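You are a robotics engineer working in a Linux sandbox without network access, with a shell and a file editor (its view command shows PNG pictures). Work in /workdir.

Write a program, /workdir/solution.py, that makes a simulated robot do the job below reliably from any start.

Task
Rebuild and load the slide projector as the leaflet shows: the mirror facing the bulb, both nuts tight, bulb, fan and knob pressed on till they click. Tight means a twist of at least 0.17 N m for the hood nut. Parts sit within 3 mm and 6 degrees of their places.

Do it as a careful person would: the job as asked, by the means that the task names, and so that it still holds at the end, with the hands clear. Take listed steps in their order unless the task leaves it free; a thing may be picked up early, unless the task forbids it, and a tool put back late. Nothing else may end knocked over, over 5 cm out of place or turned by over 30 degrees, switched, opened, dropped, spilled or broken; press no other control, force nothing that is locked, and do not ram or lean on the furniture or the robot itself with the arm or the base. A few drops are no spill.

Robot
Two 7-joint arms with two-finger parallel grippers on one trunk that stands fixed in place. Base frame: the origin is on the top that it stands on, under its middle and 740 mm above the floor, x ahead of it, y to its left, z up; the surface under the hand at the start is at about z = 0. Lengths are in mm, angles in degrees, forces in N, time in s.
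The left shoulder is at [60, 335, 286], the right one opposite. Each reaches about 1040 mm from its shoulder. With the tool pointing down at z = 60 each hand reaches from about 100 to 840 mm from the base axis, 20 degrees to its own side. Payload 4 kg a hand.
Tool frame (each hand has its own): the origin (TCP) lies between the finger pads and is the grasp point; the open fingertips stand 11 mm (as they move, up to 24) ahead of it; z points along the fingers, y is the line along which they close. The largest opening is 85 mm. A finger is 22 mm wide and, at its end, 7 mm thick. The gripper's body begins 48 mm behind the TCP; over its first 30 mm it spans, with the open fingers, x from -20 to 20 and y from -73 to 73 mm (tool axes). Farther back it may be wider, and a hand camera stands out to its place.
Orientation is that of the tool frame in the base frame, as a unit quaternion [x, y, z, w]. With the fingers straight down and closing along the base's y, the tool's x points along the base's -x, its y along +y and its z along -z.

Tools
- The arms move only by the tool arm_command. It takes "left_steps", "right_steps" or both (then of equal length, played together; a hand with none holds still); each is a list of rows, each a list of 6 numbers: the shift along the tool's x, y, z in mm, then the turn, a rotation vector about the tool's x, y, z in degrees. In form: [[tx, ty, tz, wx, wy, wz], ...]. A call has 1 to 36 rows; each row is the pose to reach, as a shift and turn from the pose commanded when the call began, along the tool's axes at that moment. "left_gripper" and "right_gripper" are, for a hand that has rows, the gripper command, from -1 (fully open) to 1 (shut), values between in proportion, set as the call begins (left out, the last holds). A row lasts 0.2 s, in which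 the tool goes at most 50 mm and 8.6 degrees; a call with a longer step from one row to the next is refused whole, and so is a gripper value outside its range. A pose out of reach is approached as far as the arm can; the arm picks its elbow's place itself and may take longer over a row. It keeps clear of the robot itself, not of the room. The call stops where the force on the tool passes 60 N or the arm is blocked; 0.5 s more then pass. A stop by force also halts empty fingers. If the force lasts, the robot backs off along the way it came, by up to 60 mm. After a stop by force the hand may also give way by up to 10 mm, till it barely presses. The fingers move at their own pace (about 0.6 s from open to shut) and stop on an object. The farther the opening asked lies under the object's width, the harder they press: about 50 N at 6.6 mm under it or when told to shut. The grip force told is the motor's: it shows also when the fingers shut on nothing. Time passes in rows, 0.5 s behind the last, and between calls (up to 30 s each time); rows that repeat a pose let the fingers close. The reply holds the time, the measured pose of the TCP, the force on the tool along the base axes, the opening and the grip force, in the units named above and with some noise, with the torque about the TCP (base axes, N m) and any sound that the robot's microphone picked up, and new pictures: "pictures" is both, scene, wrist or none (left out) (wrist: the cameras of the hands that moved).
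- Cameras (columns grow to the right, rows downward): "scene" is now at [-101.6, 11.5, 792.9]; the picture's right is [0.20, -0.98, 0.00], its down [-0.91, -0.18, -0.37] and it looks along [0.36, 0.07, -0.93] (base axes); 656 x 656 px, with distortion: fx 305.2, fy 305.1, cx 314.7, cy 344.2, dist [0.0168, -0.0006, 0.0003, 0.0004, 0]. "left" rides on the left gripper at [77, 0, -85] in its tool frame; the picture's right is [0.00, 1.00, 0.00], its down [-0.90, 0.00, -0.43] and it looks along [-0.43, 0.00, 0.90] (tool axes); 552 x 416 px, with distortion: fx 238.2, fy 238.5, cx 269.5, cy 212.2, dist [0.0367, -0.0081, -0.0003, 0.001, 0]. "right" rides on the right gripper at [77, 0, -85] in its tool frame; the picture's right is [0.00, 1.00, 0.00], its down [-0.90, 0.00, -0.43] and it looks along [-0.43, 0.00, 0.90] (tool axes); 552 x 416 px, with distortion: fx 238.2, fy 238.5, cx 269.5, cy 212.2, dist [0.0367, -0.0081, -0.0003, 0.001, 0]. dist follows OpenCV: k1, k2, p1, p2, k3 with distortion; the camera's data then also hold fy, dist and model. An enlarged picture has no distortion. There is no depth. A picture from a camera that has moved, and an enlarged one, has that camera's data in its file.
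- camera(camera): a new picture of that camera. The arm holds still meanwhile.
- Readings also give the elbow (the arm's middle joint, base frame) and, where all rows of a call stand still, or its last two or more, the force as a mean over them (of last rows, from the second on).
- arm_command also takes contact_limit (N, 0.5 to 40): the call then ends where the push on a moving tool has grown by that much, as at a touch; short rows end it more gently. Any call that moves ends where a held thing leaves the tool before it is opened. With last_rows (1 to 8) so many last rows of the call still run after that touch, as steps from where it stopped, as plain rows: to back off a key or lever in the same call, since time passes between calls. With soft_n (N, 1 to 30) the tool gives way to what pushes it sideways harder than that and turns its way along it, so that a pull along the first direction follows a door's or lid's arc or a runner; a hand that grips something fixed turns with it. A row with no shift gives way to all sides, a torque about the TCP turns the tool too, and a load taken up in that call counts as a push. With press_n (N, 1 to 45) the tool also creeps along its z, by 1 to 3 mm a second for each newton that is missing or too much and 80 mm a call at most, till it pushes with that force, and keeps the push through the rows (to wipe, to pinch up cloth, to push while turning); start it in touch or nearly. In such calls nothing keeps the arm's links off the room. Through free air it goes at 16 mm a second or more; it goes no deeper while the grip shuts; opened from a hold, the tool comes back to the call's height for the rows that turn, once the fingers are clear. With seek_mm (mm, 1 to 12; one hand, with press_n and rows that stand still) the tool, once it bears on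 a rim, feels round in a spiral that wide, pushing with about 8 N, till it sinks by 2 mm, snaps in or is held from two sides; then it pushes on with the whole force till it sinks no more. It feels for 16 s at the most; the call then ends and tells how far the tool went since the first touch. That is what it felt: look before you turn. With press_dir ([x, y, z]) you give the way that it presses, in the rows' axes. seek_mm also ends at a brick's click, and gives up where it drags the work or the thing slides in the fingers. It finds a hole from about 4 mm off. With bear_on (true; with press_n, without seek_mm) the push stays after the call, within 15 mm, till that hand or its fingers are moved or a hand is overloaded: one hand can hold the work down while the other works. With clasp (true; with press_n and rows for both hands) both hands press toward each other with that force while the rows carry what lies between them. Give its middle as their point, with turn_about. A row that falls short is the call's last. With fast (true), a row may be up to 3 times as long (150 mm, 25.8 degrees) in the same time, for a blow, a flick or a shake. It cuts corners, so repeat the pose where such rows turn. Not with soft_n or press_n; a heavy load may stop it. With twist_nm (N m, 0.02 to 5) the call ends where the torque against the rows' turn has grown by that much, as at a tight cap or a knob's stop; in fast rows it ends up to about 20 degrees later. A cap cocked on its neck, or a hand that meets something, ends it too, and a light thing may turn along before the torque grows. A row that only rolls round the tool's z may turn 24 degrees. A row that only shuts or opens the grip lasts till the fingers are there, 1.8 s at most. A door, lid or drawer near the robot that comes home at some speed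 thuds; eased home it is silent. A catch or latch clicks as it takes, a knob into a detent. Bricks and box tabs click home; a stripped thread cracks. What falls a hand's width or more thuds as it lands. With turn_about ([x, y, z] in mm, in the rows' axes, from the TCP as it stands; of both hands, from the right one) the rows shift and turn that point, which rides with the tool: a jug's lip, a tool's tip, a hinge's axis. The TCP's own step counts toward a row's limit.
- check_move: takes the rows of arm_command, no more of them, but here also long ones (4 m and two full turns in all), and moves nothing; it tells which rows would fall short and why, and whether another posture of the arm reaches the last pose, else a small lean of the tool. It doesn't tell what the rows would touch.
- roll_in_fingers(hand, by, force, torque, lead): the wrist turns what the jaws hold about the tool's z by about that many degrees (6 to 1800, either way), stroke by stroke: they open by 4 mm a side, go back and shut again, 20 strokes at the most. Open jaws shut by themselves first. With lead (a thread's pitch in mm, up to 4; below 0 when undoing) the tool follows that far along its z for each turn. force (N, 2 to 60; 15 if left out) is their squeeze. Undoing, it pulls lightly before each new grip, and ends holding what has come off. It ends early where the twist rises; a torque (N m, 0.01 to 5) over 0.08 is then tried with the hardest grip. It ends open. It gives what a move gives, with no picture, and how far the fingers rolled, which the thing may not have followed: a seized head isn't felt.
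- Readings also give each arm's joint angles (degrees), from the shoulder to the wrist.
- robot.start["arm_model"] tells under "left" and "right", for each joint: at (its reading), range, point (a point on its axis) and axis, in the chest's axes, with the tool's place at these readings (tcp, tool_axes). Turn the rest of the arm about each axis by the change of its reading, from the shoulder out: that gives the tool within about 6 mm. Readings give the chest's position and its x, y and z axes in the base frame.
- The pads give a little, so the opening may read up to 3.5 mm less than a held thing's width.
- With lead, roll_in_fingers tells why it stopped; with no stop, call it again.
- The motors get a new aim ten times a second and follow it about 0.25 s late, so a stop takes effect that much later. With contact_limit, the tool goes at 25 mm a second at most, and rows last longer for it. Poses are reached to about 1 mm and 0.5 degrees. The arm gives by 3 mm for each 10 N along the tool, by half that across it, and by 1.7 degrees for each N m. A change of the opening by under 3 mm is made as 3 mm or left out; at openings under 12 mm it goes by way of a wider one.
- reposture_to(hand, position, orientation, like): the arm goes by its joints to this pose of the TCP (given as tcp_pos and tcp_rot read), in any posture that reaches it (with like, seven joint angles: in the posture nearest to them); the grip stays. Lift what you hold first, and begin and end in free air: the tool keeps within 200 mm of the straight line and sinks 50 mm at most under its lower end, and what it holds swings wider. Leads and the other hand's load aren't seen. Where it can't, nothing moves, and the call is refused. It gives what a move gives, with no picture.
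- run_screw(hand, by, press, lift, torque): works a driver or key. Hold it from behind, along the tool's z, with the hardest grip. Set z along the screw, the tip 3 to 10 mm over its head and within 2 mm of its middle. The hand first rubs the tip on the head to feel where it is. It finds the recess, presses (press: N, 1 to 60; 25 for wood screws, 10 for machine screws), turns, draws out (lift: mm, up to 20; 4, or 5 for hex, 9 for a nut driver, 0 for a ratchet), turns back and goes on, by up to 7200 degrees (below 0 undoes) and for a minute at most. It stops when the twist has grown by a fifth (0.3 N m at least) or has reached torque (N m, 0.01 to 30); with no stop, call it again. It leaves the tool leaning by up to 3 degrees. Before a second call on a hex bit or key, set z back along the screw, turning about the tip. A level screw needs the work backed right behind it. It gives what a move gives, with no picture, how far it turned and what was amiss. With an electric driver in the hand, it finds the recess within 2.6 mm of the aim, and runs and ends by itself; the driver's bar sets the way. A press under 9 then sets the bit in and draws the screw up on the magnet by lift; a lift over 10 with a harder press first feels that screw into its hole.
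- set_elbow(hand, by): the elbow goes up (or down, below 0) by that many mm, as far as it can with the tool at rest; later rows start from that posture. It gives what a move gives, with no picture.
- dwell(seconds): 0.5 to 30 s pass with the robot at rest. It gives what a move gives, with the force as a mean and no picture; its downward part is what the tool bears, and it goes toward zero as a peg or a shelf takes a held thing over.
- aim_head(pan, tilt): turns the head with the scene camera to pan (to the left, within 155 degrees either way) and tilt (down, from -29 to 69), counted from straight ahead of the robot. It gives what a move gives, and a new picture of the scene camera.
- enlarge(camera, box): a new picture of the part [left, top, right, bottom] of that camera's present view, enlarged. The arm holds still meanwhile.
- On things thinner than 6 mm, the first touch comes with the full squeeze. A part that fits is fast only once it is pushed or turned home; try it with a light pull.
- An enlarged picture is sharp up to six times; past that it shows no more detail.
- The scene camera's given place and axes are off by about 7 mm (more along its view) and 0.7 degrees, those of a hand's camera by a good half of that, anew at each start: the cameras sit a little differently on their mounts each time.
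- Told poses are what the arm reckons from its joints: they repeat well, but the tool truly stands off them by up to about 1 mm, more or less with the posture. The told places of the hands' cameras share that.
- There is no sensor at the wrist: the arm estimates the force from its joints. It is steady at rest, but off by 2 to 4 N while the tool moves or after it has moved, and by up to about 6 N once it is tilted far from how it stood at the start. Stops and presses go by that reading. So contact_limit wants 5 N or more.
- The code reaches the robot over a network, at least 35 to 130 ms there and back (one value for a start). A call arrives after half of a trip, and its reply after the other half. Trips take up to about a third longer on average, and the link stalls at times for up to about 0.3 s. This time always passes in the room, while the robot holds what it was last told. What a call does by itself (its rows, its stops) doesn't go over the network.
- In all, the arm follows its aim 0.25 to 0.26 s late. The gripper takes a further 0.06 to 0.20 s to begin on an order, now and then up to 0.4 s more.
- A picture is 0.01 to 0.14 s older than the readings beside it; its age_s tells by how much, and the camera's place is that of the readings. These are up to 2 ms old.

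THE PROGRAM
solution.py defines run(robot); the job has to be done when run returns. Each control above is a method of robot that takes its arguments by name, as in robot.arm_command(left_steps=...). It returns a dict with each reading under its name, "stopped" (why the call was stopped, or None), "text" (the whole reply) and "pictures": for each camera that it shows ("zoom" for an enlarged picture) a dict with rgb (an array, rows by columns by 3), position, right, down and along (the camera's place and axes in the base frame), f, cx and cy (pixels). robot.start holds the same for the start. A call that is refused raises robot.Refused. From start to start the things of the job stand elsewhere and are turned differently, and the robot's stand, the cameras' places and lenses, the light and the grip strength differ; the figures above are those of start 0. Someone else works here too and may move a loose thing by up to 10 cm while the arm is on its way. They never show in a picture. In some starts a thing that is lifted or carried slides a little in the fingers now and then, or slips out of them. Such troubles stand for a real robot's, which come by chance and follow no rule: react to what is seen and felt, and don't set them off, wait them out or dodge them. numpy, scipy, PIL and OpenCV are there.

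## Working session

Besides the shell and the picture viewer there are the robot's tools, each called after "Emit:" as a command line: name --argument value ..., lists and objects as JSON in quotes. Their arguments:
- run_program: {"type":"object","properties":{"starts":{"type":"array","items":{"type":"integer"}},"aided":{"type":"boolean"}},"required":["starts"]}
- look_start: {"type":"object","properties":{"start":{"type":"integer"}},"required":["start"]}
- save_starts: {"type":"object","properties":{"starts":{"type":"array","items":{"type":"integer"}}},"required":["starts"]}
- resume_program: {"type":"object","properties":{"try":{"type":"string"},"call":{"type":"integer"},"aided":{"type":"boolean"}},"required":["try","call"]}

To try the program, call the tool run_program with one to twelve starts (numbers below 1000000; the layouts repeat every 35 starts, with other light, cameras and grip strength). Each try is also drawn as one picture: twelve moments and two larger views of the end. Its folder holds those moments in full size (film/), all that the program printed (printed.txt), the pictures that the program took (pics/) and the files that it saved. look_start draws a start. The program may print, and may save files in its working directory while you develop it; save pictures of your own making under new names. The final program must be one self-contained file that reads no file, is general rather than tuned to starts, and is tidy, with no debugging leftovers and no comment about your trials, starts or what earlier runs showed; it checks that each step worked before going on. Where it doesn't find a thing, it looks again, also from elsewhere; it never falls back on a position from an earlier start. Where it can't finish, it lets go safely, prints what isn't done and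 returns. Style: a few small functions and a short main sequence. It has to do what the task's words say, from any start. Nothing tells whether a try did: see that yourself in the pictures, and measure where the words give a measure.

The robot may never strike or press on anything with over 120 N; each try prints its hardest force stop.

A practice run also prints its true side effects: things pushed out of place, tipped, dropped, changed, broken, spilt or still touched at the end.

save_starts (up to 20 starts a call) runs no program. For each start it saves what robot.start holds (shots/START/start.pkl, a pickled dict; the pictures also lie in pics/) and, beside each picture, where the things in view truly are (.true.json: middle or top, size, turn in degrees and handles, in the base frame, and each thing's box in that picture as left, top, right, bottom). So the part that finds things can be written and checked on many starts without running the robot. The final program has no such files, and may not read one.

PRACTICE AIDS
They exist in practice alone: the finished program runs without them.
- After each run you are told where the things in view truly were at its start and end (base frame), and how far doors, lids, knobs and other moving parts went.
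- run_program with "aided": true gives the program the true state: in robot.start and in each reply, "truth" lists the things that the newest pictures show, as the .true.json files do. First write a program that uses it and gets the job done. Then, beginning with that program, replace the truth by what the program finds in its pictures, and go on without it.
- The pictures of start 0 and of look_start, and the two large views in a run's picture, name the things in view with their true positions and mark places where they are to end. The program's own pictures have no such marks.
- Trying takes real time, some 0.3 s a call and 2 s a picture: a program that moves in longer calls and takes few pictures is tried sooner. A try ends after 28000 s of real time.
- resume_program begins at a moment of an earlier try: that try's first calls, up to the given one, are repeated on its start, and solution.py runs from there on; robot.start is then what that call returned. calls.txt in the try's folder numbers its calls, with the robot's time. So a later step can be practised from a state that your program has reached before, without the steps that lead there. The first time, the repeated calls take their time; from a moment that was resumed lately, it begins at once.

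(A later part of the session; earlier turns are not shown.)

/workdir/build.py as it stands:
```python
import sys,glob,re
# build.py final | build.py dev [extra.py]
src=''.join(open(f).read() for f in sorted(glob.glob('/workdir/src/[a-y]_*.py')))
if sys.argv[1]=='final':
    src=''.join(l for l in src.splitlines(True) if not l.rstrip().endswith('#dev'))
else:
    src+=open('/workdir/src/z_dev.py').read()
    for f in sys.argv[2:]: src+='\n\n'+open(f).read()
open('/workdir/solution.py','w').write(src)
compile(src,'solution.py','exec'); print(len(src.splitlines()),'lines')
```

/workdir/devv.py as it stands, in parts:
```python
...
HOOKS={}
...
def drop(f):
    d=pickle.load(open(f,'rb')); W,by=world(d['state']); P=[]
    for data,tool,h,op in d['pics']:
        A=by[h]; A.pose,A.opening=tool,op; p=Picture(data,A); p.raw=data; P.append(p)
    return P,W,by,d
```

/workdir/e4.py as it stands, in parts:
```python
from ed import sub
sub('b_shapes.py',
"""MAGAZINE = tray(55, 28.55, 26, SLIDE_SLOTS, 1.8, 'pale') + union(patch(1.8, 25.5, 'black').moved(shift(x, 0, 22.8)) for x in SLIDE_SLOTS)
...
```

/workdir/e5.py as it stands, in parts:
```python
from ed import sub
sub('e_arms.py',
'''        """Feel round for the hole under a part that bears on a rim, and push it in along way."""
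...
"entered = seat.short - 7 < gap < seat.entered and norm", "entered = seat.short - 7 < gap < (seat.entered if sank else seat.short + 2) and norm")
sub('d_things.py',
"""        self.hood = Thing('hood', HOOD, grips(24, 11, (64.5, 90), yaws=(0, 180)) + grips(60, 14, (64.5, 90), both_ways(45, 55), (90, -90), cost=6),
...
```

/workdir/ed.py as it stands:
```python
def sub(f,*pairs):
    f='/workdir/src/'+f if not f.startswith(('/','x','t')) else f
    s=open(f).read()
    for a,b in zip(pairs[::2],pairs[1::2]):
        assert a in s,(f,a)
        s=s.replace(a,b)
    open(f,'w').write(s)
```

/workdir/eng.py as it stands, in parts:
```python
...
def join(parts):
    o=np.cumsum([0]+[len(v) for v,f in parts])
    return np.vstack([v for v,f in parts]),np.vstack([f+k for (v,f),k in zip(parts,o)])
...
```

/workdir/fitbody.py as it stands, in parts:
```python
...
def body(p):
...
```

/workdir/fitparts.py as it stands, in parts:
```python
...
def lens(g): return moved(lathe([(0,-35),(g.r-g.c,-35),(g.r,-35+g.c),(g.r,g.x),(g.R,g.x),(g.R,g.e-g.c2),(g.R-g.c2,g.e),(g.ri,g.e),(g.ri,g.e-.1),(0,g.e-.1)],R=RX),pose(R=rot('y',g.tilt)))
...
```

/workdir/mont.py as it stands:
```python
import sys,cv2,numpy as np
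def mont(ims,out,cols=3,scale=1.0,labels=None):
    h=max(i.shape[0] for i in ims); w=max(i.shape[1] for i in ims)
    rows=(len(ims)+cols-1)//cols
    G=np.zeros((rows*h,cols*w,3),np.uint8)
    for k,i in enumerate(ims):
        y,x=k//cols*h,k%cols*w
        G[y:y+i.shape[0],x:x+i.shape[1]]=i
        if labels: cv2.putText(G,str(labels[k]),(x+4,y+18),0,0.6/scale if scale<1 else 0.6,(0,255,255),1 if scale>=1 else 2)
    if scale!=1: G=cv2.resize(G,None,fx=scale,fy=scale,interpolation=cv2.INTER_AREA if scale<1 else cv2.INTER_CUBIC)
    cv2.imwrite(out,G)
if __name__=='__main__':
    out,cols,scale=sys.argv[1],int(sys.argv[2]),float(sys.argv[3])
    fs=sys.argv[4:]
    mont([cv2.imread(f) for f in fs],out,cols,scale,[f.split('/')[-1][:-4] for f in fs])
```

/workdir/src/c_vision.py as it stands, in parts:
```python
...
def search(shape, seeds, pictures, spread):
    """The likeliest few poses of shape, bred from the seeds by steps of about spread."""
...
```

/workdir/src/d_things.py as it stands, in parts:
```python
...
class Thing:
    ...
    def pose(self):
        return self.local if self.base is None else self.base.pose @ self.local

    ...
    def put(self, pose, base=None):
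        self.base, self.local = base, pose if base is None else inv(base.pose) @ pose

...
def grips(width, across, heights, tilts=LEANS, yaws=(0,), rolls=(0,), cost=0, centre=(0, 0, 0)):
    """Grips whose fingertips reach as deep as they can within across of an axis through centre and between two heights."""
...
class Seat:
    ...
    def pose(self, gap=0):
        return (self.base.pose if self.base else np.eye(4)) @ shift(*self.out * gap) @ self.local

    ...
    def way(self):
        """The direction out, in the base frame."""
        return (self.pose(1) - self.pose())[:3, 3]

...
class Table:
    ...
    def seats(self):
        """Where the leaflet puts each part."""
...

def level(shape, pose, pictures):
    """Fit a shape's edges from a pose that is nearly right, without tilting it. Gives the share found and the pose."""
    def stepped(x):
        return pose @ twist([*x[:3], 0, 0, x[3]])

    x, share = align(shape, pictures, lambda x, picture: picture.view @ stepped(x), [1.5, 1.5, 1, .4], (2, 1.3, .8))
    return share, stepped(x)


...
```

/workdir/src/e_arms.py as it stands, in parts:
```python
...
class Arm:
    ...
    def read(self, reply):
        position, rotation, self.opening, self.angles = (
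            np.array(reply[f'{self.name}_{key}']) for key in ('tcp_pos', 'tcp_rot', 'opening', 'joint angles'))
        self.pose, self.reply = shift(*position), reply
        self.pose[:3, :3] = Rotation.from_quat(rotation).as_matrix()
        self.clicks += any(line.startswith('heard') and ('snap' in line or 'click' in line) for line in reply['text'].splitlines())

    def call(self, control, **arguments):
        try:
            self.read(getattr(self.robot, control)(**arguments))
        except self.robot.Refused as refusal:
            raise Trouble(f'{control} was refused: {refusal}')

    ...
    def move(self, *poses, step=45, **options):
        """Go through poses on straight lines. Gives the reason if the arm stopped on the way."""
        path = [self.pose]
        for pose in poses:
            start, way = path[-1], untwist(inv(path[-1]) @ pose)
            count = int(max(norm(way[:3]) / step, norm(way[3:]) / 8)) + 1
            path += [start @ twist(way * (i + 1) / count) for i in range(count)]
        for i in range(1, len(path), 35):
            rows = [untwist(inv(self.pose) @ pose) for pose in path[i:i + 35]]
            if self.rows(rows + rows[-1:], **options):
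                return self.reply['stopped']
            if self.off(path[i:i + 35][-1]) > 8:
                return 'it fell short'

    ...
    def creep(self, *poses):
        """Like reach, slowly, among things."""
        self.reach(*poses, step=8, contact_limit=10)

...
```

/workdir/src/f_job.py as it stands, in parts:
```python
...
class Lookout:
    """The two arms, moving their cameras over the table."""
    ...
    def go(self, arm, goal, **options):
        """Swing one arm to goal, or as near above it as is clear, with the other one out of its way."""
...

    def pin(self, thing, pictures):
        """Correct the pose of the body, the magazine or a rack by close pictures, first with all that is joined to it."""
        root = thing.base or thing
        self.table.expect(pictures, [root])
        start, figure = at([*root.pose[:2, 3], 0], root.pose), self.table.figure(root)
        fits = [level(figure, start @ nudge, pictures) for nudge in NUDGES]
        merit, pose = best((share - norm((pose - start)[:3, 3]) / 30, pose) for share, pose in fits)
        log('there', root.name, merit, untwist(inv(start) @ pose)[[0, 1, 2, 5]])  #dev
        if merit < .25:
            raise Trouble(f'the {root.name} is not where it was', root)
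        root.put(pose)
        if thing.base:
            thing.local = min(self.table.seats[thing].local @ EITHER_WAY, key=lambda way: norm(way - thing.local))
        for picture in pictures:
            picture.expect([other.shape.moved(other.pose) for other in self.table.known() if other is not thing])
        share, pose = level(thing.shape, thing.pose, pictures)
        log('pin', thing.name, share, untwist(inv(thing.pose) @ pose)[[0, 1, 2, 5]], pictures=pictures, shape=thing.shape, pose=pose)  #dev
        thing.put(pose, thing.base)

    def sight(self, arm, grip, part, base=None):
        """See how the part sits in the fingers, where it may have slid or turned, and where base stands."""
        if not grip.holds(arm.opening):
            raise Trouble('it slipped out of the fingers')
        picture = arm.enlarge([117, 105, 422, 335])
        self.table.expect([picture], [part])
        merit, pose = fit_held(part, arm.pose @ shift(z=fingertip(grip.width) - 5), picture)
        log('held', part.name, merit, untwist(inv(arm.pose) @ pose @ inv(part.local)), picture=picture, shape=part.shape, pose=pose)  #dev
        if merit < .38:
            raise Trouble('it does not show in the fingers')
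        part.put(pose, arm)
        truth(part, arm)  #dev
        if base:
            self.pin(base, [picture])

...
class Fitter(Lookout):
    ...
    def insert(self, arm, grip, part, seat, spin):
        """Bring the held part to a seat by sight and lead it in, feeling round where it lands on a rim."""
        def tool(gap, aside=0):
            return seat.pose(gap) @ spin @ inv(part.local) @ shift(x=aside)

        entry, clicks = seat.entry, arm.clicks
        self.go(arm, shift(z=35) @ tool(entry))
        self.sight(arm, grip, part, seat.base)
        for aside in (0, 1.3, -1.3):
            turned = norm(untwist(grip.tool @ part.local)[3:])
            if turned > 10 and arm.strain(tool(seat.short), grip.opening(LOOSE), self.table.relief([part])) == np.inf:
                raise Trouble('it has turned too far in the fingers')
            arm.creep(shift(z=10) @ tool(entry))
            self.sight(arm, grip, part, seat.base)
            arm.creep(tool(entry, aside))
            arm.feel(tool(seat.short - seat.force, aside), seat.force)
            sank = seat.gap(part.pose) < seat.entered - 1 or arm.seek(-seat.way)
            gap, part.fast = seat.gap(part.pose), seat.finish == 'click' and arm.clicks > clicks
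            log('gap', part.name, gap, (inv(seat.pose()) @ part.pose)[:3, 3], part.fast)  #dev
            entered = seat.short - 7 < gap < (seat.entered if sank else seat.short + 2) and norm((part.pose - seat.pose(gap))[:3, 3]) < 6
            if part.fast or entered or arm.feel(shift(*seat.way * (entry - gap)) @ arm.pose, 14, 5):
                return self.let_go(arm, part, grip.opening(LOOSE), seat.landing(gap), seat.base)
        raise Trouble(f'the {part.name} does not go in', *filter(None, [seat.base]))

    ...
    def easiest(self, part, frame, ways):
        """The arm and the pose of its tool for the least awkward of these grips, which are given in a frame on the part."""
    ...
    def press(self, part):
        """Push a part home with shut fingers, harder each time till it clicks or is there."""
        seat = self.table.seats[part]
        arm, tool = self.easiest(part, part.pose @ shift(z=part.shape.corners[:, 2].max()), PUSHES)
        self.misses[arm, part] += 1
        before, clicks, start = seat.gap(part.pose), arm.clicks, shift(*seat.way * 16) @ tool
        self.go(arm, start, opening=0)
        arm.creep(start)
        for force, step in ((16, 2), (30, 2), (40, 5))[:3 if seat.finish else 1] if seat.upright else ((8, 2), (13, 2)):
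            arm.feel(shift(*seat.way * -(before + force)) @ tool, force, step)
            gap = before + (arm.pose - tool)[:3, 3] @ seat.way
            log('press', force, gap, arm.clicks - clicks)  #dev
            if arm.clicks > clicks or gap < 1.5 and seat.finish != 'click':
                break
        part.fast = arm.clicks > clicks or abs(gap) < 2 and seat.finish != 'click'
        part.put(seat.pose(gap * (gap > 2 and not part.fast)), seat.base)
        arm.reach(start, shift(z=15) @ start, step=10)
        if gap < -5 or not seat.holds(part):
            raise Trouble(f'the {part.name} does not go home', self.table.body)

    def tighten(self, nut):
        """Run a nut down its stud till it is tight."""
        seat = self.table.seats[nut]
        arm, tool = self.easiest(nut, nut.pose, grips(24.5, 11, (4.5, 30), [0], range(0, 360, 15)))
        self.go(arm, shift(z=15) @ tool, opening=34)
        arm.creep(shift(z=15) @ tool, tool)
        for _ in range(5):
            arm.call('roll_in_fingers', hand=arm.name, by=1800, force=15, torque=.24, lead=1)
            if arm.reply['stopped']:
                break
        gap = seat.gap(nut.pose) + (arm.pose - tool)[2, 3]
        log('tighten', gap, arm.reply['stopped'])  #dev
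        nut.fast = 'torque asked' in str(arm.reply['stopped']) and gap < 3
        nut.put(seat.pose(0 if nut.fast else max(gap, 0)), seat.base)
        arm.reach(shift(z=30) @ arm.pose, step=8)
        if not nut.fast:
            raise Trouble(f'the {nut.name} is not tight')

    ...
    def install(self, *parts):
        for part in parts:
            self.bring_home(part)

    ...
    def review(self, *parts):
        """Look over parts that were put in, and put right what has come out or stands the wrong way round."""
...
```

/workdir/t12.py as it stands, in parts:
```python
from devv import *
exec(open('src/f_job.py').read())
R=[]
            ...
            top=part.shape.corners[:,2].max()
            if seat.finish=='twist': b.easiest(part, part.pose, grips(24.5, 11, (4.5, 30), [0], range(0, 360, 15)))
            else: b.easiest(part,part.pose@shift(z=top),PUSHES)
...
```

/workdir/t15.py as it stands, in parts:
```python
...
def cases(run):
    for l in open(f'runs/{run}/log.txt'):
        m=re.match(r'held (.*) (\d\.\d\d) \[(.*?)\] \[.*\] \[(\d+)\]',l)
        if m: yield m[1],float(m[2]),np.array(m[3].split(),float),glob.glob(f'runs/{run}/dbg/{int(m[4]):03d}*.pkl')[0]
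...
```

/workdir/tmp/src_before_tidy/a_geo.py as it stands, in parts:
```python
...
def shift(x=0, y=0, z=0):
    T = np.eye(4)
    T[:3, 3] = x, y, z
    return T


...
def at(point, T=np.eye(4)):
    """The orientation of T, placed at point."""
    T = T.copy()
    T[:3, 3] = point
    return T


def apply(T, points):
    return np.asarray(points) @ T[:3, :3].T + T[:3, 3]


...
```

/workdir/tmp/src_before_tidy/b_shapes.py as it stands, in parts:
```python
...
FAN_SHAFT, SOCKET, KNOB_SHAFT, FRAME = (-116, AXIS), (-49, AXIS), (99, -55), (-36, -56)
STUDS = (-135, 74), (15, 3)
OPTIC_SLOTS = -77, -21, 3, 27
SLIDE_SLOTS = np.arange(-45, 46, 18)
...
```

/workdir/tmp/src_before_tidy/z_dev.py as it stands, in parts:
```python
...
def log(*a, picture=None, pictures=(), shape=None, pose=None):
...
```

```bash
cd /workdir; python3 - <<'E'
import re,glob,numpy as np
R=[]
for d in sorted(glob.glob('runs/02[4-9]_*')+glob.glob('runs/03[0-5]_*')):
    try: L=open(d+'/log.txt').read().split('\n')
    except: continue
    for i,l in enumerate(L):
        if l.startswith('gap lens'):
            P=[j for j in range(i) if L[j].startswith('pin')][-2:]
            vec=lambda s:np.array(re.search(r'\[(.*?)\]',s)[1].split(),float)
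            try: zs=[vec(L[j])[2]+vec(L[j-1])[2] for j in P]
            except Exception as e: continue
            calls=[x for x in L[P[1]:i] if x.startswith('   #')]
            z=[float(re.search(r'-> \[(.*?)\]',c)[1].split(', ')[2]) for c in calls]
            print(d[5:],'pinz',np.round(zs,1),'tool z',z,'flat',round(z[0]-zs[1],1)); R.append([*zs,z[0],z[-1],z[0]-zs[1]])
R=np.array(R); print(R.mean(0),R.std(0)); print(np.corrcoef(R.T).round(2))
E
```

```text
024_start73 pinz [-0.4  0.2] tool z [77.4, 77.5] flat 77.2
024_start75 pinz [-0.6  0.2] tool z [76.1, 76.0] flat 75.9
024_start77 pinz [0.4 0.1] tool z [76.8, 76.0] flat 76.7
024_start78 pinz [-0.3 -0.4] tool z [76.9, 76.3] flat 77.3
024_start79 pinz [-0.3 -0.3] tool z [76.8, 76.4] flat 77.1
024_start80 pinz [-0.8 -1. ] tool z [76.8, 77.4] flat 77.8
024_start81 pinz [-0.2  0.1] tool z [77.3, 77.9] flat 77.2
025_start105 pinz [-0.3 -0.1] tool z [77.9, 77.5] flat 78.0
025_start106 pinz [-0.3 -0.1] tool z [76.9, 76.2] flat 77.0
025_start107 pinz [ 0.2 -0.4] tool z [76.3, 77.0] flat 76.8
025_start109 pinz [-0.4  0.5] tool z [76.5, 77.2] flat 76.0
025_start111 pinz [-0. -0.] tool z [78.8, 78.3] flat 78.8
028_start12 pinz [0.2 0.3] tool z [77.4, 76.7] flat 77.1
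028_start13 pinz [-0.4 -1.7] tool z [76.6, 77.0, 77.8] flat 78.3
028_start14 pinz [0.4 0.4] tool z [76.9, 77.1] flat 76.5
028_start15 pinz [1.  0.4] tool z [76.7, 77.1] flat 76.3
028_start16 pinz [0.3 0.1] tool z [76.5, 76.8] flat 76.4
028_start17 pinz [-0.8 -2.4] tool z [75.2, 74.8, 77.3] flat 77.6
030_start18 pinz [-0.3 -0. ] tool z [77.5, 76.7] flat 77.5
030_start19 pinz [1.1 1.1] tool z [78.1, 78.7, 79.0] flat 77.0
030_start20 pinz [-0.1  0.3] tool z [77.1, 77.3] flat 76.8
030_start21 pinz [-0.4 -2.8] tool z [74.3, 74.7, 77.6] flat 77.1
030_start22 pinz [-0.3 -0.3] tool z [76.1, 75.7] flat 76.4
030_start23 pinz [0.  0.5] tool z [77.2, 77.3] flat 76.7
035_start36 pinz [ 1.6 -1.5] tool z [75.4, 75.6, 78.9] flat 76.9
035_start47 pinz [0.1 0.2] tool z [77.7, 77.7] flat 77.4
035_start52 pinz [0.4 0.7] tool z [76.9, 76.0] flat 76.2
035_start53 pinz [0.9 0. ] tool z [76.2, 76.8] flat 76.2
035_start56 pinz [ 0.4 -2.1] tool z [74.6, 75.8, 77.3] flat 76.7
035_start58 pinz [1.  0.8] tool z [76.9, 77.5] flat 76.1
[ 6.56666667e-02 -2.38333333e-01  7.67266667e+01  7.71433333e+01
  7.69650000e+01] [0.57748699 0.94187785 0.94408098 0.79064671 0.67924836]
[[ 1.    0.3   0.02  0.34 -0.38]
 [ 0.3   1.    0.74 -0.15 -0.36]
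 [ 0.02  0.74  1.    0.15  0.36]
 [ 0.34 -0.15  0.15  1.    0.42]
 [-0.38 -0.36  0.36  0.42  1.  ]]
```

```bash
cd /workdir; cat dm; ./dm 035_start36 2 0.8 80 82 83 84 2>&1 | tail -2
```

```text
#!/bin/bash
# dm RUN_startK cols scale n1 n2 ... : montage of debug overlays into tmp/m.jpg
D=/workdir/runs/$1/dbg; c=$2; s=$3; shift 3
python3 /workdir/mont.py /workdir/tmp/m.jpg $c $s $(for n in "$@"; do ls $D/$(printf %03d $n)_*.jpg; done)
```

View /workdir/tmp/m.jpg

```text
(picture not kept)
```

```bash
cd /workdir; grep -n "sight(\|\.pin(\|level(" src/*.py | cut -c1-170; python3 - <<'E'
from ed import sub
sub('d_things.py', '''def level(shape, pose, pictures):
    """Fit a shape's edges from a pose that is nearly right, without tilting it. Gives the share found and the pose."""''',
 '''def level(shape, pose, pictures, rise=1):
    """Fit a shape's edges from a pose that is nearly right, untilted and within rise of its height. Gives the share and the pose."""''',
 "[1.5, 1.5, 1, .4], (2, 1.3, .8))", "[1.5, 1.5, rise, .4], (2, 1.3, .8))")
sub('f_job.py', "def pin(self, thing, pictures):", "def pin(self, thing, pictures, rise=1):",
 "level(figure, start @ nudge, pictures) for", "level(figure, start @ nudge, pictures, rise) for",
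 "share, pose = level(thing.shape, thing.pose, pictures)", "share, pose = level(thing.shape, thing.pose, pictures, rise)",
 '''    def sight(self, arm, grip, part, base=None):
        """See how the part sits in the fingers, where it may have slid or turned, and where base stands."""''',
 '''    def sight(self, arm, grip, part, seat):
        """See how the part sits in the fingers, where it may have slid or turned, and where its seat is."""''',
 '''        if base:
            self.pin(base, [picture])''', '''        if seat.base:
            self.pin(seat.base, [picture], 1 if seat.upright else .03)''',
 '''        self.sight(arm, grip, part, seat.base)
        for aside''', '''        self.sight(arm, grip, part, seat)
        for aside''',
 '''            self.sight(arm, grip, part, seat.base)
            arm.creep(tool(entry, aside))''', '''            self.sight(arm, grip, part, seat)
            arm.creep(tool(entry, aside))''',
 '''        self.go(arm, start, opening=0)
        arm.creep(start)''', '''        self.go(arm, shift(z=0 if seat.upright else 45) @ start, opening=0)
        arm.creep(start)''')
sub('e_arms.py', '''        """Go through poses on straight lines. Gives the reason if the arm stopped on the way."""''',
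 '''        """Go through poses on straight lines, sinking slowly near the table. Gives the reason if the arm stopped on the way."""''',
 "count = int(max(norm(way[:3]) / step, norm(way[3:]) / 8)) + 1",
 "count = int(max(norm(way[:3]) / step, norm(way[3:]) / 8, (start - pose)[2, 3] / 12 * (pose[2, 3] < 220))) + 1")
E
cat devv.py | head -60
```

```text
src/d_things.py:277:            rating += likeness(thing.marks, twins, pictures, 200) + [level(thing.marks, twin, pictures)[0] for twin in twins]
src/d_things.py:341:def level(shape, pose, pictures):
src/f_job.py:135:        fits = [level(figure, start @ nudge, pictures) for nudge in NUDGES]
src/f_job.py:145:        share, pose = level(thing.shape, thing.pose, pictures)
src/f_job.py:149:    def sight(self, arm, grip, part, base=None):
src/f_job.py:162:            self.pin(base, [picture])
src/f_job.py:271:        self.sight(arm, grip, part, seat.base)
src/f_job.py:277:            self.sight(arm, grip, part, seat.base)
src/f_job.py:427:                self.pin(self.table.seats[parts[-1]].base, pictures)
import pickle,sys,time,glob
sys.path.insert(0,'/workdir')
np=__import__('numpy'); np.set_printoptions(suppress=True,precision=2,linewidth=200)
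HOOKS={}
def log(*a,**k):
    if a[0] in HOOKS: HOOKS[a[0]](*a[1:],**k)
def truth(*a): pass
for f in sorted(glob.glob('/workdir/src/[a-f]_*.py')): exec(compile(open(f).read(),f,'exec'))
from mont import mont
CAMERA = shift(77, 0, -85) @ turn(y=-25.55) @ turn(z=90)
class FakeArm:
    def __init__(s,h): s.hand=h; s.eye=CAMERA.copy(); s.opening=85
def load(s):
    V,tr=pickle.load(open(f'/workdir/runs/01{0 if s<2 else 1}_start{s}/views.pkl','rb'))
    arms={h:FakeArm(h) for h in ('left','right')}; P=[]; truth={}
    for v in V:
        for t in v[5] or []: truth[(t['name'],tuple(t['centre']))]=t
        if v[1]=='scene': continue
        A=arms[v[1]]; A.pose=v[2]; p=Picture(v[4],A); p.name=v[0]; p.raw=v[4]; P.append(p)
    for A in arms.values(): A.mat=mat_tone([p for p in P if p.arm is A and p.name=='survey'])
    for t in tr['start']: truth[(t['name'],tuple(t['centre']))]=t
    return arms,P,list(truth.values())
def draw(p,items,scale=1):
    im=cv2.resize(p.raw['rgb'][...,::-1],None,fx=scale,fy=scale,interpolation=cv2.INTER_CUBIC)
    for shape,T in items:
        if T is None: continue
        pts,_=outline(p,shape,p.view@T)
        for q in (p.pixels(apply(p.view@T,pts))+.5)*scale-.5: cv2.circle(im,(int(q[0]*16),int(q[1]*16)),8,(0,255,0),-1,cv2.LINE_AA,4)
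    return im
def dbg(f):
    d=pickle.load(open(f,'rb')); A=FakeArm('x'); A.eye,A.mat,A.opening,A.pose=d['eye'],d['mat'],d['opening'],d['tool']
    p=Picture(d['data'],A); p.raw=d['data']; W=Table(); st=d['state']
    by={x.name:x for x in (*W.loose,*W.optics,*W.slides)}
    for h,v in st['arms'].items(): by[h]=FakeArm(h); by[h].pose=v[2]
    for n,(b,l) in st['things'].items(): by[n].base,by[n].local=by.get(b),l
    W.low,W.high=st['low'],st['high']; W.mat=union(patch(25, 25, 'mat').moved(shift(*corner + [25, 25, -1])) for corner in grid(W.low - 10, W.high - 20, 50).reshape(-1, 3))
    return p,W,d['pose'],by
def world(st):
    W=Table(); by={x.name:x for x in (*W.loose,*W.optics,*W.slides)}
    for h,v in st['arms'].items(): by[h]=FakeArm(h); by[h].eye,by[h].mat,by[h].pose=v
    for n,(b,l) in st['things'].items(): by[n].base,by[n].local=by.get(b),(l@ALONG_X if n=='lens' and l is not None and 'v2' not in st else l)
    W.low,W.high=st['low'],st['high']; W.mat=union(patch(25, 25, 'mat').moved(shift(*corner + [25, 25, -1])) for corner in grid(W.low - 10, W.high - 20, 50).reshape(-1, 3))
    return W,by
def drop(f):
    d=pickle.load(open(f,'rb')); W,by=world(d['state']); P=[]
    for data,tool,h,op in d['pics']:
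        A=by[h]; A.pose,A.opening=tool,op; p=Picture(data,A); p.raw=data; P.append(p)
    return P,W,by,d
```

```bash
cd /workdir; python3 - <<'E'
from ed import sub
sub('f_job.py', "shift(z=0 if seat.upright else 45) @ start", "shift(z=45) @ start")
E
cat > t52.py <<'E'
from devv import *
import re
for run in ['028_start13','028_start17','030_start19','030_start21','035_start36','035_start56','035_start47','035_start58','030_start22']:
    L=open(f'runs/{run}/log.txt').read().split('\n')
    i=[k for k,l in enumerate(L) if l.startswith('gap lens')][0]
    ns=[int(re.search(r'\[(\d+)\] *$',l)[1]) for l in L[:i] if l.startswith('held lens')][-2:]
    first=None
    for n in ns:
        P,W,by,d=drop(glob.glob(f'runs/{run}/dbg/{n:03d}_held*.pkl')[0]); W.lens.put(d['pose'],P[0].arm)
        first=at([*W.body.pose[:2,3],0],W.body.pose) if first is None else first
        out=[]; p0=W.body.pose
        for rise in (1,.03):
            W.body.put(p0); R=[]
            HOOKS['there']=lambda n,m,v:R.append(m)
            l=Lookout.__new__(Lookout); l.table=W
            l.pin(W.body,P,rise)
            out+=[round(R[0],2),apply(inv(first)@W.body.pose,[109,40,65])-[109,40,65]]
        print(run,n,*out)
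E
OMP_NUM_THREADS=1 python3 t52.py
```

```text
028_start13 62 0.7 [-0.34  0.41 -0.39] 0.71 [-0.38  0.3  -0.  ]
028_start13 64 0.81 [-0.    1.06 -1.67] 0.76 [-0.14 -0.03 -0.  ]
028_start17 68 0.68 [-0.04  0.32 -0.76] 0.7 [-0.11  0.08 -0.  ]
028_start17 70 0.75 [ 0.29  0.75 -2.39] 0.72 [ 0.05 -0.07 -0.  ]
030_start19 66 0.58 [0.43 1.39 1.12] 0.51 [ 0.5   1.57 -0.  ]
030_start19 68 0.78 [-0.12  1.42  1.11] 0.73 [ 0.46  1.86 -0.  ]
030_start21 79 0.66 [ 0.97  0.55 -0.45] 0.64 [ 0.89  0.49 -0.  ]
030_start21 81 0.74 [ 1.17 -0.08 -2.84] 0.72 [ 0.73  0.21 -0.  ]
035_start36 79 0.63 [-0.05  0.19  1.58] 0.67 [ 0.07  0.72 -0.  ]
035_start36 81 0.8 [ 0.5   1.52 -1.45] 0.79 [ 0.08  0.95 -0.  ]
035_start56 73 0.68 [-1.1  -1.93  0.35] 0.68 [-1.06 -1.83  0.  ]
035_start56 75 0.76 [-0.33 -2.6  -2.1 ] 0.74 [-0.62 -2.1  -0.  ]
035_start47 66 0.72 [ 0.03 -0.27  0.07] 0.73 [ 0.04 -0.26  0.  ]
035_start47 68 0.8 [-0.23 -0.01  0.24] 0.81 [-0.27  0.08 -0.  ]
035_start58 64 0.81 [-1.08 -0.03  1.05] 0.7 [-1.57 -0.74  0.  ]
035_start58 66 0.86 [-1.34  0.06  0.82] 0.81 [-1.84  0.33  0.  ]
030_start22 66 0.69 [-0.1  -1.33 -0.3 ] 0.68 [-0.12 -1.38 -0.  ]
030_start22 68 0.87 [-0.2  -0.75 -0.28] 0.86 [-0.26 -0.82 -0.  ]
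```

```bash
cd /workdir; python3 - <<'E'
import re,glob
for d in sorted(glob.glob('runs/028_*')+glob.glob('runs/030_*')+glob.glob('runs/035_*')):
    L=open(d+'/log.txt').read().split('\n')
    for i,l in enumerate(L):
        if l.startswith('tighten'):
            j=i-1
            while 'roll_in' in L[j]: j-=1
            out=[]
            for c in L[j:i]:
                m=re.search(r' (left|right) .*-> \[(.*?)\] F.* q\[(.*?)\]',c); q=m[3].split()
                r=re.search(r'rolled: (\d+).*strokes: (\d+)',c)
                out.append(f"z{m[2].split(', ')[2]} q{q[2]},{q[4]},{q[5]},{q[6]}"+(f' r{r[1]}/{r[2]}' if r else ''))
            print(d[9:],m[1][0],l.split()[1],' ; '.join(out))
E
```

```text
start12 l 2.93 z136.0 q-6,4,49,3 ; z134.7 q-62,45,62,175 r930/6 ; z132.7 q-62,46,62,174 r900/6 ; z132.6 q-46,33,53,120 r336/4
start12 l 0.76 z135.5 q12,-7,47,6 ; z134.5 q-68,48,64,174 r940/6 ; z131.6 q-68,50,64,173 r900/6 ; z130.9 q-46,32,52,98 r322/4
start13 l 0.36 z136.1 q-7,3,41,2 ; z133.4 q-83,57,68,175 r950/6 ; z131.1 q-83,57,67,175 r900/6 ; z130.7 q-62,41,50,119 r340/4
start13 r 2.30 z136.3 q-31,23,60,-18 ; z134.5 q42,-30,62,-176 r920/6 ; z133.2 q44,-32,64,-175 r900/6 ; z133.2 q23,-16,59,-117 r322/4
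start14 r 1.42 z136.8 q-24,18,59,-44 ; z136.0 q24,-18,59,-165 r690/8 ; z135.0 q24,-18,59,-165 r540/7 ; z134.3 q24,-18,59,-165 r540/7 ; z132.3 q-8,5,57,-60 r395/7
start14 l 1.36 z137.5 q-28,12,39,-11 ; z135.1 q-91,58,69,175 r960/6 ; z132.3 q-92,58,69,176 r900/6 ; z132.7 q-67,39,47,95 r296/4
start15 l 1.02 z136.0 q20,-4,35,-2 ; z133.0 q-62,25,37,135 r890/6 ; z130.9 q-111,60,87,175 r820/6 ; z130.5 q-82,44,48,70 r450/5
start15 l 0.04 z136.3 q-10,5,43,-10 ; z133.8 q-76,53,63,172 r950/6 ; z131.8 q-77,53,63,172 r900/6 ; z130.2 q-55,37,50,100 r321/4
start16 r 0.68 z137.2 q-16,9,43,-11 ; z134.4 q43,-25,46,-175 r920/6 ; z131.5 q44,-25,45,-176 r900/6 ; z130.8 q22,-12,42,-124 r322/4
start16 r -1.95 z136.3 q-1,1,43,-6 ; z133.4 q76,-47,61,-175 r940/6 ; z130.8 q75,-47,60,-175 r720/5 ; z128.6 q40,-24,44,-99 r476/5
start17 l -0.17 z135.9 q-6,4,46,0 ; z132.7 q-66,47,61,170 r930/6 ; z130.2 q-67,48,61,169 r900/6 ; z129.8 q-45,31,50,95 r321/4
start17 r 1.19 z136.5 q-38,26,52,-22 ; z135.4 q36,-24,50,-175 r920/6 ; z132.6 q37,-24,50,-175 r900/6 ; z131.8 q27,-17,48,-148 r350/4
start18 r 2.52 z136.4 q-20,11,42,-16 ; z134.7 q88,-53,68,-175 r950/6 ; z133.5 q87,-53,67,-175 r720/5 ; z132.4 q68,-40,51,-138 r530/5
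start18 r 0.65 z135.6 q-32,8,35,-7 ; z133.0 q3,-1,33,-157 r880/6 ; z131.2 q7,-2,33,-155 r900/6 ; z130.2 q-13,3,33,-5 r433/5
start19 l 0.94 z134.9 q28,-17,46,15 ; z133.0 q-66,46,59,173 r940/6 ; z130.9 q-66,47,58,172 r900/6 ; z130.4 q-47,32,49,110 r322/4
start19 r 0.71 z137.4 q-17,12,54,-7 ; z135.2 q49,-35,60,-175 r930/6 ; z132.8 q51,-35,60,-175 r900/6 ; z132.2 q41,-28,57,-153 r350/4
start20 r -3.95 z137.1 q-13,6,41,-14 ; z132.7 q91,-54,70,-175 r950/6 ; z129.3 q78,-46,58,-176 r890/6 ; z126.7 q50,-28,44,-120 r336/4
start20 r -1.79 z136.8 q5,-4,56,8 ; z133.5 q49,-36,63,-176 r930/6 ; z129.9 q50,-36,63,-175 r900/6 ; z128.7 q24,-18,56,-107 r321/4
start21 r 1.88 z135.8 q-21,8,38,-9 ; z133.3 q74,-36,46,-175 r940/6 ; z132.2 q74,-36,46,-176 r720/5 ; z131.1 q37,-14,37,-113 r501/5
start21 r -0.77 z135.3 q-3,1,43,-6 ; z132.7 q76,-48,61,-175 r940/6 ; z130.9 q76,-48,61,-175 r720/5 ; z129.2 q48,-29,47,-119 r502/5
start22 l 1.96 z135.9 q-29,17,44,-11 ; z135.2 q-75,51,61,176 r940/6 ; z132.5 q-75,52,62,175 r900/6 ; z131.8 q-58,38,50,127 r349/4
start22 r 0.48 z136.0 q-18,13,56,-14 ; z134.2 q47,-35,63,-175 r920/6 ; z132.1 q47,-35,62,-175 r900/6 ; z131.1 q26,-19,56,-119 r322/4
start23 l 4.09 z134.9 q13,-7,41,10 ; z133.5 q-80,54,64,175 r950/6 ; z132.6 q-81,55,65,175 r900/6 ; z133.0 q-70,46,55,133 r349/4
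start23 l 1.89 z130.8 q-28,16,41,-13 ; z130.8 q-29,16,41,-9 r1/2
start23 r 1.84 z135.5 q7,-6,66,8 ; z133.8 q33,-27,69,-169 r910/6 ; z132.1 q32,-25,69,-171 r900/6 ; z131.7 q-7,6,65,-29 r373/5
start36 r 5.25 z136.8 q20,-15,61,6 ; z137.0 q38,-28,64,-174 r910/6 ; z136.6 q38,-28,64,-176 r900/6 ; z136.4 q19,-14,61,-120 r322/4
start36 l 0.75 z131.8 q-21,8,35,-1 ; z131.9 q-22,8,35,7 r2/2
start36 r 9.35 z138.6 q-32,20,47,-26 ; z138.1 q35,-21,48,-175 r910/6 ; z141.5 q13,-9,45,-116 r861/6
start36 r -2.65 z130.1 q-3,2,43,-8 ; z129.5 q24,-15,44,-118 r332/4
start47 l 0.30 z136.3 q-4,3,48,3 ; z133.9 q-62,45,61,175 r930/6 ; z131.5 q-64,47,62,174 r900/6 ; z130.5 q-53,38,56,136 r350/4
start47 l 0.09 z136.9 q18,-11,48,9 ; z134.4 q-67,48,62,173 r940/6 ; z131.8 q-69,50,63,173 r900/6 ; z131.1 q-47,33,52,101 r321/4
start52 l -0.54 z136.2 q-15,10,47,-6 ; z133.3 q-67,49,63,167 r930/6 ; z130.4 q-67,49,62,168 r900/6 ; z129.6 q-55,39,54,127 r350/4
start52 l -0.24 z135.3 q13,-6,40,3 ; z133.4 q-85,56,66,175 r960/6 ; z131.1 q-85,56,65,175 r900/6 ; z129.8 q-62,39,47,99 r321/4
start53 r 0.83 z136.9 q-16,8,41,-13 ; z135.2 q88,-53,68,-175 r950/6 ; z132.8 q88,-53,69,-175 r900/6 ; z131.6 q60,-33,49,-110 r321/4
start53 r 0.50 z137.3 q16,-3,35,6 ; z134.2 q125,-50,94,-173 r990/6 ; z132.5 q125,-50,94,-172 r900/6 ; z131.7 q105,-47,61,-72 r270/4
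start56 r 0.18 z136.5 q-26,11,38,-10 ; z134.0 q74,-36,48,-175 r940/6 ; z131.6 q71,-35,46,-175 r720/5 ; z130.5 q32,-14,37,-104 r476/5
start56 r 1.68 z137.3 q14,-8,44,4 ; z134.9 q74,-46,61,-175 r940/6 ; z133.4 q74,-46,59,-175 r720/5 ; z132.5 q44,-27,46,-113 r502/5
start58 r -0.64 z135.7 q-3,2,48,-1 ; z132.9 q37,-25,51,-175 r920/6 ; z130.2 q38,-25,51,-176 r900/6 ; z129.2 q22,-14,48,-130 r322/4
start58 l 0.47 z137.0 q13,-6,41,8 ; z134.4 q-90,60,74,175 r960/6 ; z132.9 q-91,60,75,176 r900/6 ; z132.0 q-64,41,51,92 r296/4
```

```bash
cd /workdir; python3 - <<'E'
from ed import sub
sub('f_job.py', '''        """Run a nut down its stud till it is tight."""
        seat = self.table.seats[nut]
        arm, tool = self.easiest(nut, nut.pose, grips(24.5, 11, (4.5, 30), [0], range(0, 360, 15)))
        self.go(arm, shift(z=15) @ tool, opening=34)
        arm.creep(shift(z=15) @ tool, tool)
        for _ in range(5):
            arm.call('roll_in_fingers', hand=arm.name, by=1800, force=15, torque=.24, lead=1)
            if arm.reply['stopped']:
                break
        gap = seat.gap(nut.pose) + (arm.pose - tool)[2, 3]
''', '''        """Run a nut down its stud till it is tight, centring the hand anew for each spell of turning."""
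        seat = self.table.seats[nut]
        arm, tool = self.easiest(nut, seat.pose(), grips(24.5, 11, (6.5, 30), [0], range(0, 360, 15)))
        gap, start = seat.gap(nut.pose), shift(z=20) @ tool
        self.go(arm, start, opening=34)
        arm.creep(start)
        for _ in range(5):
            arm.creep(at(tool[:3, 3], arm.pose))
            arm.call('roll_in_fingers', hand=arm.name, by=1800, force=15, torque=.24, lead=PITCH)
            gap -= arm.reply['fingers rolled'] / 360 * PITCH
            if arm.reply['stopped']:
                break
''')
sub('b_shapes.py', "STUDS = (-135, 74), (15, 3)\n", "STUDS, PITCH = ((-135, 74), (15, 3)), 1\n")
E
sed -i 's/b.easiest(part, part.pose, grips(24.5, 11, (4.5, 30)/b.easiest(part, part.pose, grips(24.5, 11, (6.5, 30)/' t12.py
cat > x4.py <<'E'

RESUME = '/workdir/runs/035_start36/state_rear_nut.pkl'
def rebuild(fitter):
    t = fitter.table
    fitter.install(t.nuts[1], t.knob, t.lens)
    fitter.review(t.knob, t.lens)
E
cat x1.py x4.py > x5.py; python3 build.py dev x5.py; grep "checkpoint rear_nut" runs/035_start36/log.txt; grep -rn "fingers rolled" runs/035_start36/calls.txt | head -2
```

```text
1709 lines
==== checkpoint rear_nut call 374 cpu 190.60 
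```

Emit:
resume_program --try "035_start36" --call 374 --aided true

```text
start 36: the program ran to its end; ended at 1542 s after 97 calls; force stops 0; side effects: none; picture: runs/036_start36/film.png
truly, at the start (base frame, mm): projector body middle [204.0, 38.0, 58.0], turned -89.0 degrees; red-framed mirror middle [247.0, 291.0, 29.0], turned -96.0 degrees; condenser lens middle [254.0, 362.0, 29.0], turned -96.0 degrees; green heat filter middle [250.0, 326.0, 29.0], turned -96.0 degrees; condenser lens middle [243.0, 255.0, 29.0], turned -96.0 degrees; lamp hood middle [405.0, 420.0, 40.0], turned 95.0 degrees; projection lens middle [427.0, -298.0, 23.0], turned 84.0 degrees; slide magazine middle [433.0, 21.0, 13.0], turned 97.0 degrees; white photo slide middle [268.0, -266.0, 31.0], turned -116.0 degrees; blue photo slide middle [311.0, -180.0, 31.0], turned -116.0 degrees; yellow photo slide middle [240.0, -323.0, 31.0], turned -116.0 degrees; green photo slide middle [297.0, -208.0, 31.0], turned -116.0 degrees; red photo slide middle [254.0, -294.0, 31.0], turned -116.0 degrees; orange photo slide middle [282.0, -237.0, 31.0], turned -116.0 degrees; projector bulb middle [171.0, 298.0, 9.0], turned -68.0 degrees; orange fan middle [603.0, 343.0, 16.0], turned 92.0 degrees
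truly, at the end (base frame, mm): projector body middle [204.0, 38.0, 58.0], turned -89.0 degrees; lamp hood middle [243.0, 91.0, 80.0], turned -89.0 degrees; projection lens middle [246.0, -62.0, 64.0], turned -89.0 degrees; slide magazine middle [433.0, 21.0, 13.0], turned 97.0 degrees; white photo slide middle [268.0, -266.0, 31.0], turned -116.0 degrees; blue photo slide middle [311.0, -180.0, 31.0], turned -116.0 degrees; yellow photo slide middle [240.0, -323.0, 31.0], turned -116.0 degrees; green photo slide middle [297.0, -208.0, 31.0], turned -116.0 degrees; red photo slide middle [254.0, -294.0, 31.0], turned -116.0 degrees; orange photo slide middle [282.0, -237.0, 31.0], turned -116.0 degrees; orange fan middle [241.0, 154.0, 60.0], turned -44.0 degrees; focus knob middle [151.0, -63.0, 53.0], turned 141.0 degrees; hood nut middle [207.0, 22.0, 109.0], turned -51.0 degrees; hood nut middle [275.0, 174.0, 109.0], turned 127.0 degrees
lens: the lens is not where it was
```

```bash
cd /workdir; ./sm 036; W=230 ./lg 036_start36 "gap front nut" v | sed -n 1,16p;  W=230 ./lg 036_start36 "held lens" v | sed -n 1,26p
```

```text
036_start36  fron:r1 g5.0 T0.0 #400| knob:r0 g0.9 p16:-0.2 p30:0.0 p40:-1.4! #425| lens:r13 <<lens the lens is not where it was ['lens']>> L1.12 lens:r13 g-3.1 p8:-0.5 #461| REV[] #471|
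gap front nut 5.00 [ 0.35 -0.05 5. ] False 
 #390 t=1191.5 right 3 [0. 0. 0. 0. 0. 0.] {'right_gripper': 0.25} -> [205.8, 19.7, 137.1] F[-0.7, 0.9, -0.1] o31.3 q[ 45 20 -29 124 24 28 -31] 
 #391 t=1193.5 right 7 [ 9.3 -0.3 -44. 0. 0. 0. ] -> [205.7, 19.0, 181.9] F[-1.1, -0.7, -1.4] o31.3 q[ 40 14 -34 120 17 37 -24] 
 #392 t=1195.7 right 7 [ 0. 0.2 20.9 -0.3 -11.9 -0.3] {'right_gripper': 0.19} -> [207.9, 23.2, 161.7] F[0.1, -0.2, -1.2] o34.4 q[ 43 24 -33 110 17 50 -23] 
 #393 t=1196.8 right 2 [-0.4 0.2 7.8 0.3 -0.2 -0. ] {'contact_limit': 10} -> [208.1, 22.4, 153.5] F[-1.3, 0.1, 0.1] o34.4 q[ 43 25 -32 111 17 49 -23] 
 #394 t=1198.4 right 4 [ 0.2 -0.3 19.6 -0. 0. 0. ] {'contact_limit': 10} -> [208.4, 22.2, 134.2] F[-1.2, -2.4, -1.7] o34.4 q[ 44 27 -31 112 19 46 -25] 
 #395 t=1260.7 roll_in_fingers right {'by': 1800, 'force': 15, 'torque': 0.24, 'lead': 1} -> [208.5, 22.5, 133.8] F[0.2, -0.7, -0.8] o36.9 q[ 92 26 34 114 -20 46 -175] ['fingers rolled: 910.0', 'strokes: 6']
 #396 t=1261.7 right 2 [ 0.2 0.6 -0.1 -0. -0. -0. ] {'contact_limit': 10} -> [207.3, 22.6, 134.0] F[-0.2, -0.8, -1.2] o36.9 q[ 94 26 36 115 -21 46 -174] 
 #397 t=1331.2 roll_in_fingers right {'by': 1800, 'force': 15, 'torque': 0.24, 'lead': 1} -> [208.1, 22.5, 132.4] F[0.1, 0.7, -0.2] o36.0 q[ 94 26 36 115 -21 45 -176] ['fingers rolled: 900.0', 'strokes: 6']
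 #398 t=1332.2 right 2 [-0.1 0.3 -1.5 0. -0. 0. ] {'contact_limit': 10} -> [207.0, 22.4, 133.4] F[0.4, 0.4, -0.6] o36.0 q[ 95 26 38 115 -22 46 -174] 
 #399 t=1370.2 roll_in_fingers right {'by': 1800, 'force': 15, 'torque': 0.24, 'lead': 1} -> [208.0, 22.6, 134.3] F[-0.5, 0.2, -1.1] o36.3 q[ 79 23 16 115 -9 43 -118] ['fingers rolled: 322.0', 'strokes: 4', 'stopped: the twist at 
tighten 0.08 the twist at the wrist rose to the torque asked for 
 #400 t=1371.8 right 5 [ -0.2 -0.4 -30. 0. 0. -0. ] -> [207.8, 22.6, 164.7] F[0.5, 1.1, -1.4] o36.3 q[ 80 20 17 112 -7 48 -120] 
==== checkpoint front_nut call 400 cpu 6.57 
plan knob 1.94 0.41 right 0 0 
 #401 t=1375.7 right 10 [ 77.8 -30.2 4.7 -1.6 0.4 -35. ] {'right_gripper': 0.03} -> [273.0, -30.0, 159.9] F[-1.8, 0.6, -0.3] o41.5 q[ 62 20 10 113 -4 48 -75] 
held lens 1.09 [ 0.4 -0.13 -0.13 0.06 0.03 0.46] [14]
truth err(tool) [ 0.09 -0.62 1.23] tilt 65 mine 90.00 
there body 0.66 [-0.08 1.09 -0. -0.26] 
pin body 0.84 [-0.04 0.23 -0. -0.11] [15]
 #451 t=1494.7 right 8 [-0.7 0.2 52.2 -0.4 -0. 0. ] {'contact_limit': 10} -> [248.5, -132.2, 86.6] F[-0.2, 0.7, -1.5] o46.8 q[ 27 22 -24 135 19 26 25] 
held lens 1.05 [-0.02 0.01 0. 0.11 -0.09 -0.16] [16]
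truth err(tool) [ 0.43 -1.01 1.18] tilt 65 mine 89.92 
there body 0.73 [ 0.3 -0.08 -0. -0.03] 
pin body 0.72 [ 0.02 -0.6 -0. -0.03] [17]
 #453 t=1496.6 right 3 [-0.6 -0.5 10.2 -0. 0.1 0.1] {'contact_limit': 10} -> [248.4, -132.5, 76.1] F[-1.6, 0.1, -1.0] o46.8 q[ 29 24 -22 136 21 24 23] 
 #454 t=1498.4 right 28 [53.2 0.2 -0.2 -0. 0.1 0.1] {'contact_limit': 8} -> [248.3, -127.4, 76.9] F[-0.7, 0.1, -1.7] o46.8 q[ 30 24 -22 135 21 24 22] ["stopped in row 6 (right hand): TOUCH"]
 #455 t=1502.8 right 2 [0. 0. 0. 0. 0. 0.] {'press_n': 11, 'seek_mm': 4, 'press_dir': [0.99, 0.00, 0.00]} -> [247.8, -81.4, 78.8] F[-1.1, -0.1, -0.9] o46.8 q[ 38 26 -20 128 21 30 16] ['the right tool went since the first touch: [-
gap lens -3.11 [-1.79 0.67 -3.11] False 
 #456 t=1504.2 right 3 [0. 0. 0. 0. 0. 0.] {'right_gripper': -0.26} -> [247.8, -81.4, 78.8] F[-1.4, 0.8, -0.9] o53.6 q[ 38 26 -20 128 21 30 16] 
 #457 t=1506.1 right 7 [ -1.2 0.5 -45. 0. 0. 0. ] -> [247.3, -81.4, 123.9] F[-0.2, -0.4, -0.9] o53.6 q[ 34 20 -25 125 16 39 21] 
 #458 t=1508.1 right 6 [-45.2 -0.4 -3.9 0.6 1.5 0.4] {'right_gripper': 1.0} -> [247.5, -126.3, 128.9] F[-1.8, 1.2, -1.5] o0.0 q[ 25 15 -26 131 12 36 31] 
 #459 t=1510.7 right 7 [-0. 0.4 44.9 -0.1 0.2 0. ] {'contact_limit': 10} -> [248.3, -127.1, 84.2] F[1.0, 0.4, 0.4] o0.0 q[ 29 22 -22 135 18 26 25] 
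 #460 t=1513.9 right 15 [27.1 -0.5 0.3 -0.2 -0.2 0. ] {'contact_limit': 8} -> [247.9, -107.5, 83.8] F[-0.6, -0.7, 0.0] o0.0 q[ 33 24 -21 132 18 27 21] ["stopped in row 13 (right hand): TOUCH"]
press 8 -0.52 0 
 #461 t=1515.5 right 5 [-19.1 -0.3 -15.1 0. 0.2 -0.1] -> [247.4, -126.7, 99.1] F[-0.9, 0.2, -2.3] o0.0 q[ 28 20 -24 134 16 29 27] 
==== checkpoint lens call 461 cpu 17.99 
 #462 t=1519.4 right 12 [ 21. -70. -152.6 -0. -0.2 28.4] {'right_gripper': -1.0} -> [178.0, -107.6, 251.7] F[0.2, 2.1, -0.5] o85.2 q[ 6 -4 -51 120 -4 63 8] 
 #464 t=1523.0 right 14 [ 76.1 45.6 1.2 15.5 -27.2 58.4] {'right_gripper': -1.0} -> [252.7, -60.9, 250.3] F[-1.4, 0.2, -0.1] o85.2 q[ 13 29 -38 95 -4 83 -47] 
 #466 t=1526.6 right 14 [-22.9 -46.4 12.9 -30. -0.4 -52.1] {'right_gripper': -1.0} -> [224.4, -15.9, 251.0] F[-0.4, -1.1, -0.6] o85.2 q[ 36 41 -49 80 19 101 -23] 
 #467 t=1528.3 set_elbow right {'by': 32.99} -> [224.3, -16.1, 250.9] F[-0.2, 1.3, 0.1] o85.2 q[ 48 34 -24 81 9 98 -10] 
there body 0.64 [-0.15 -0.46 0.08 0.58] 
```

```bash
cd /workdir; python3 build.py dev x1.py; cp -r src src_bak_1540; df -h /workdir | tail -1
```

```text
1703 lines
/dev/vda        252G   12G   70G  14% /
```

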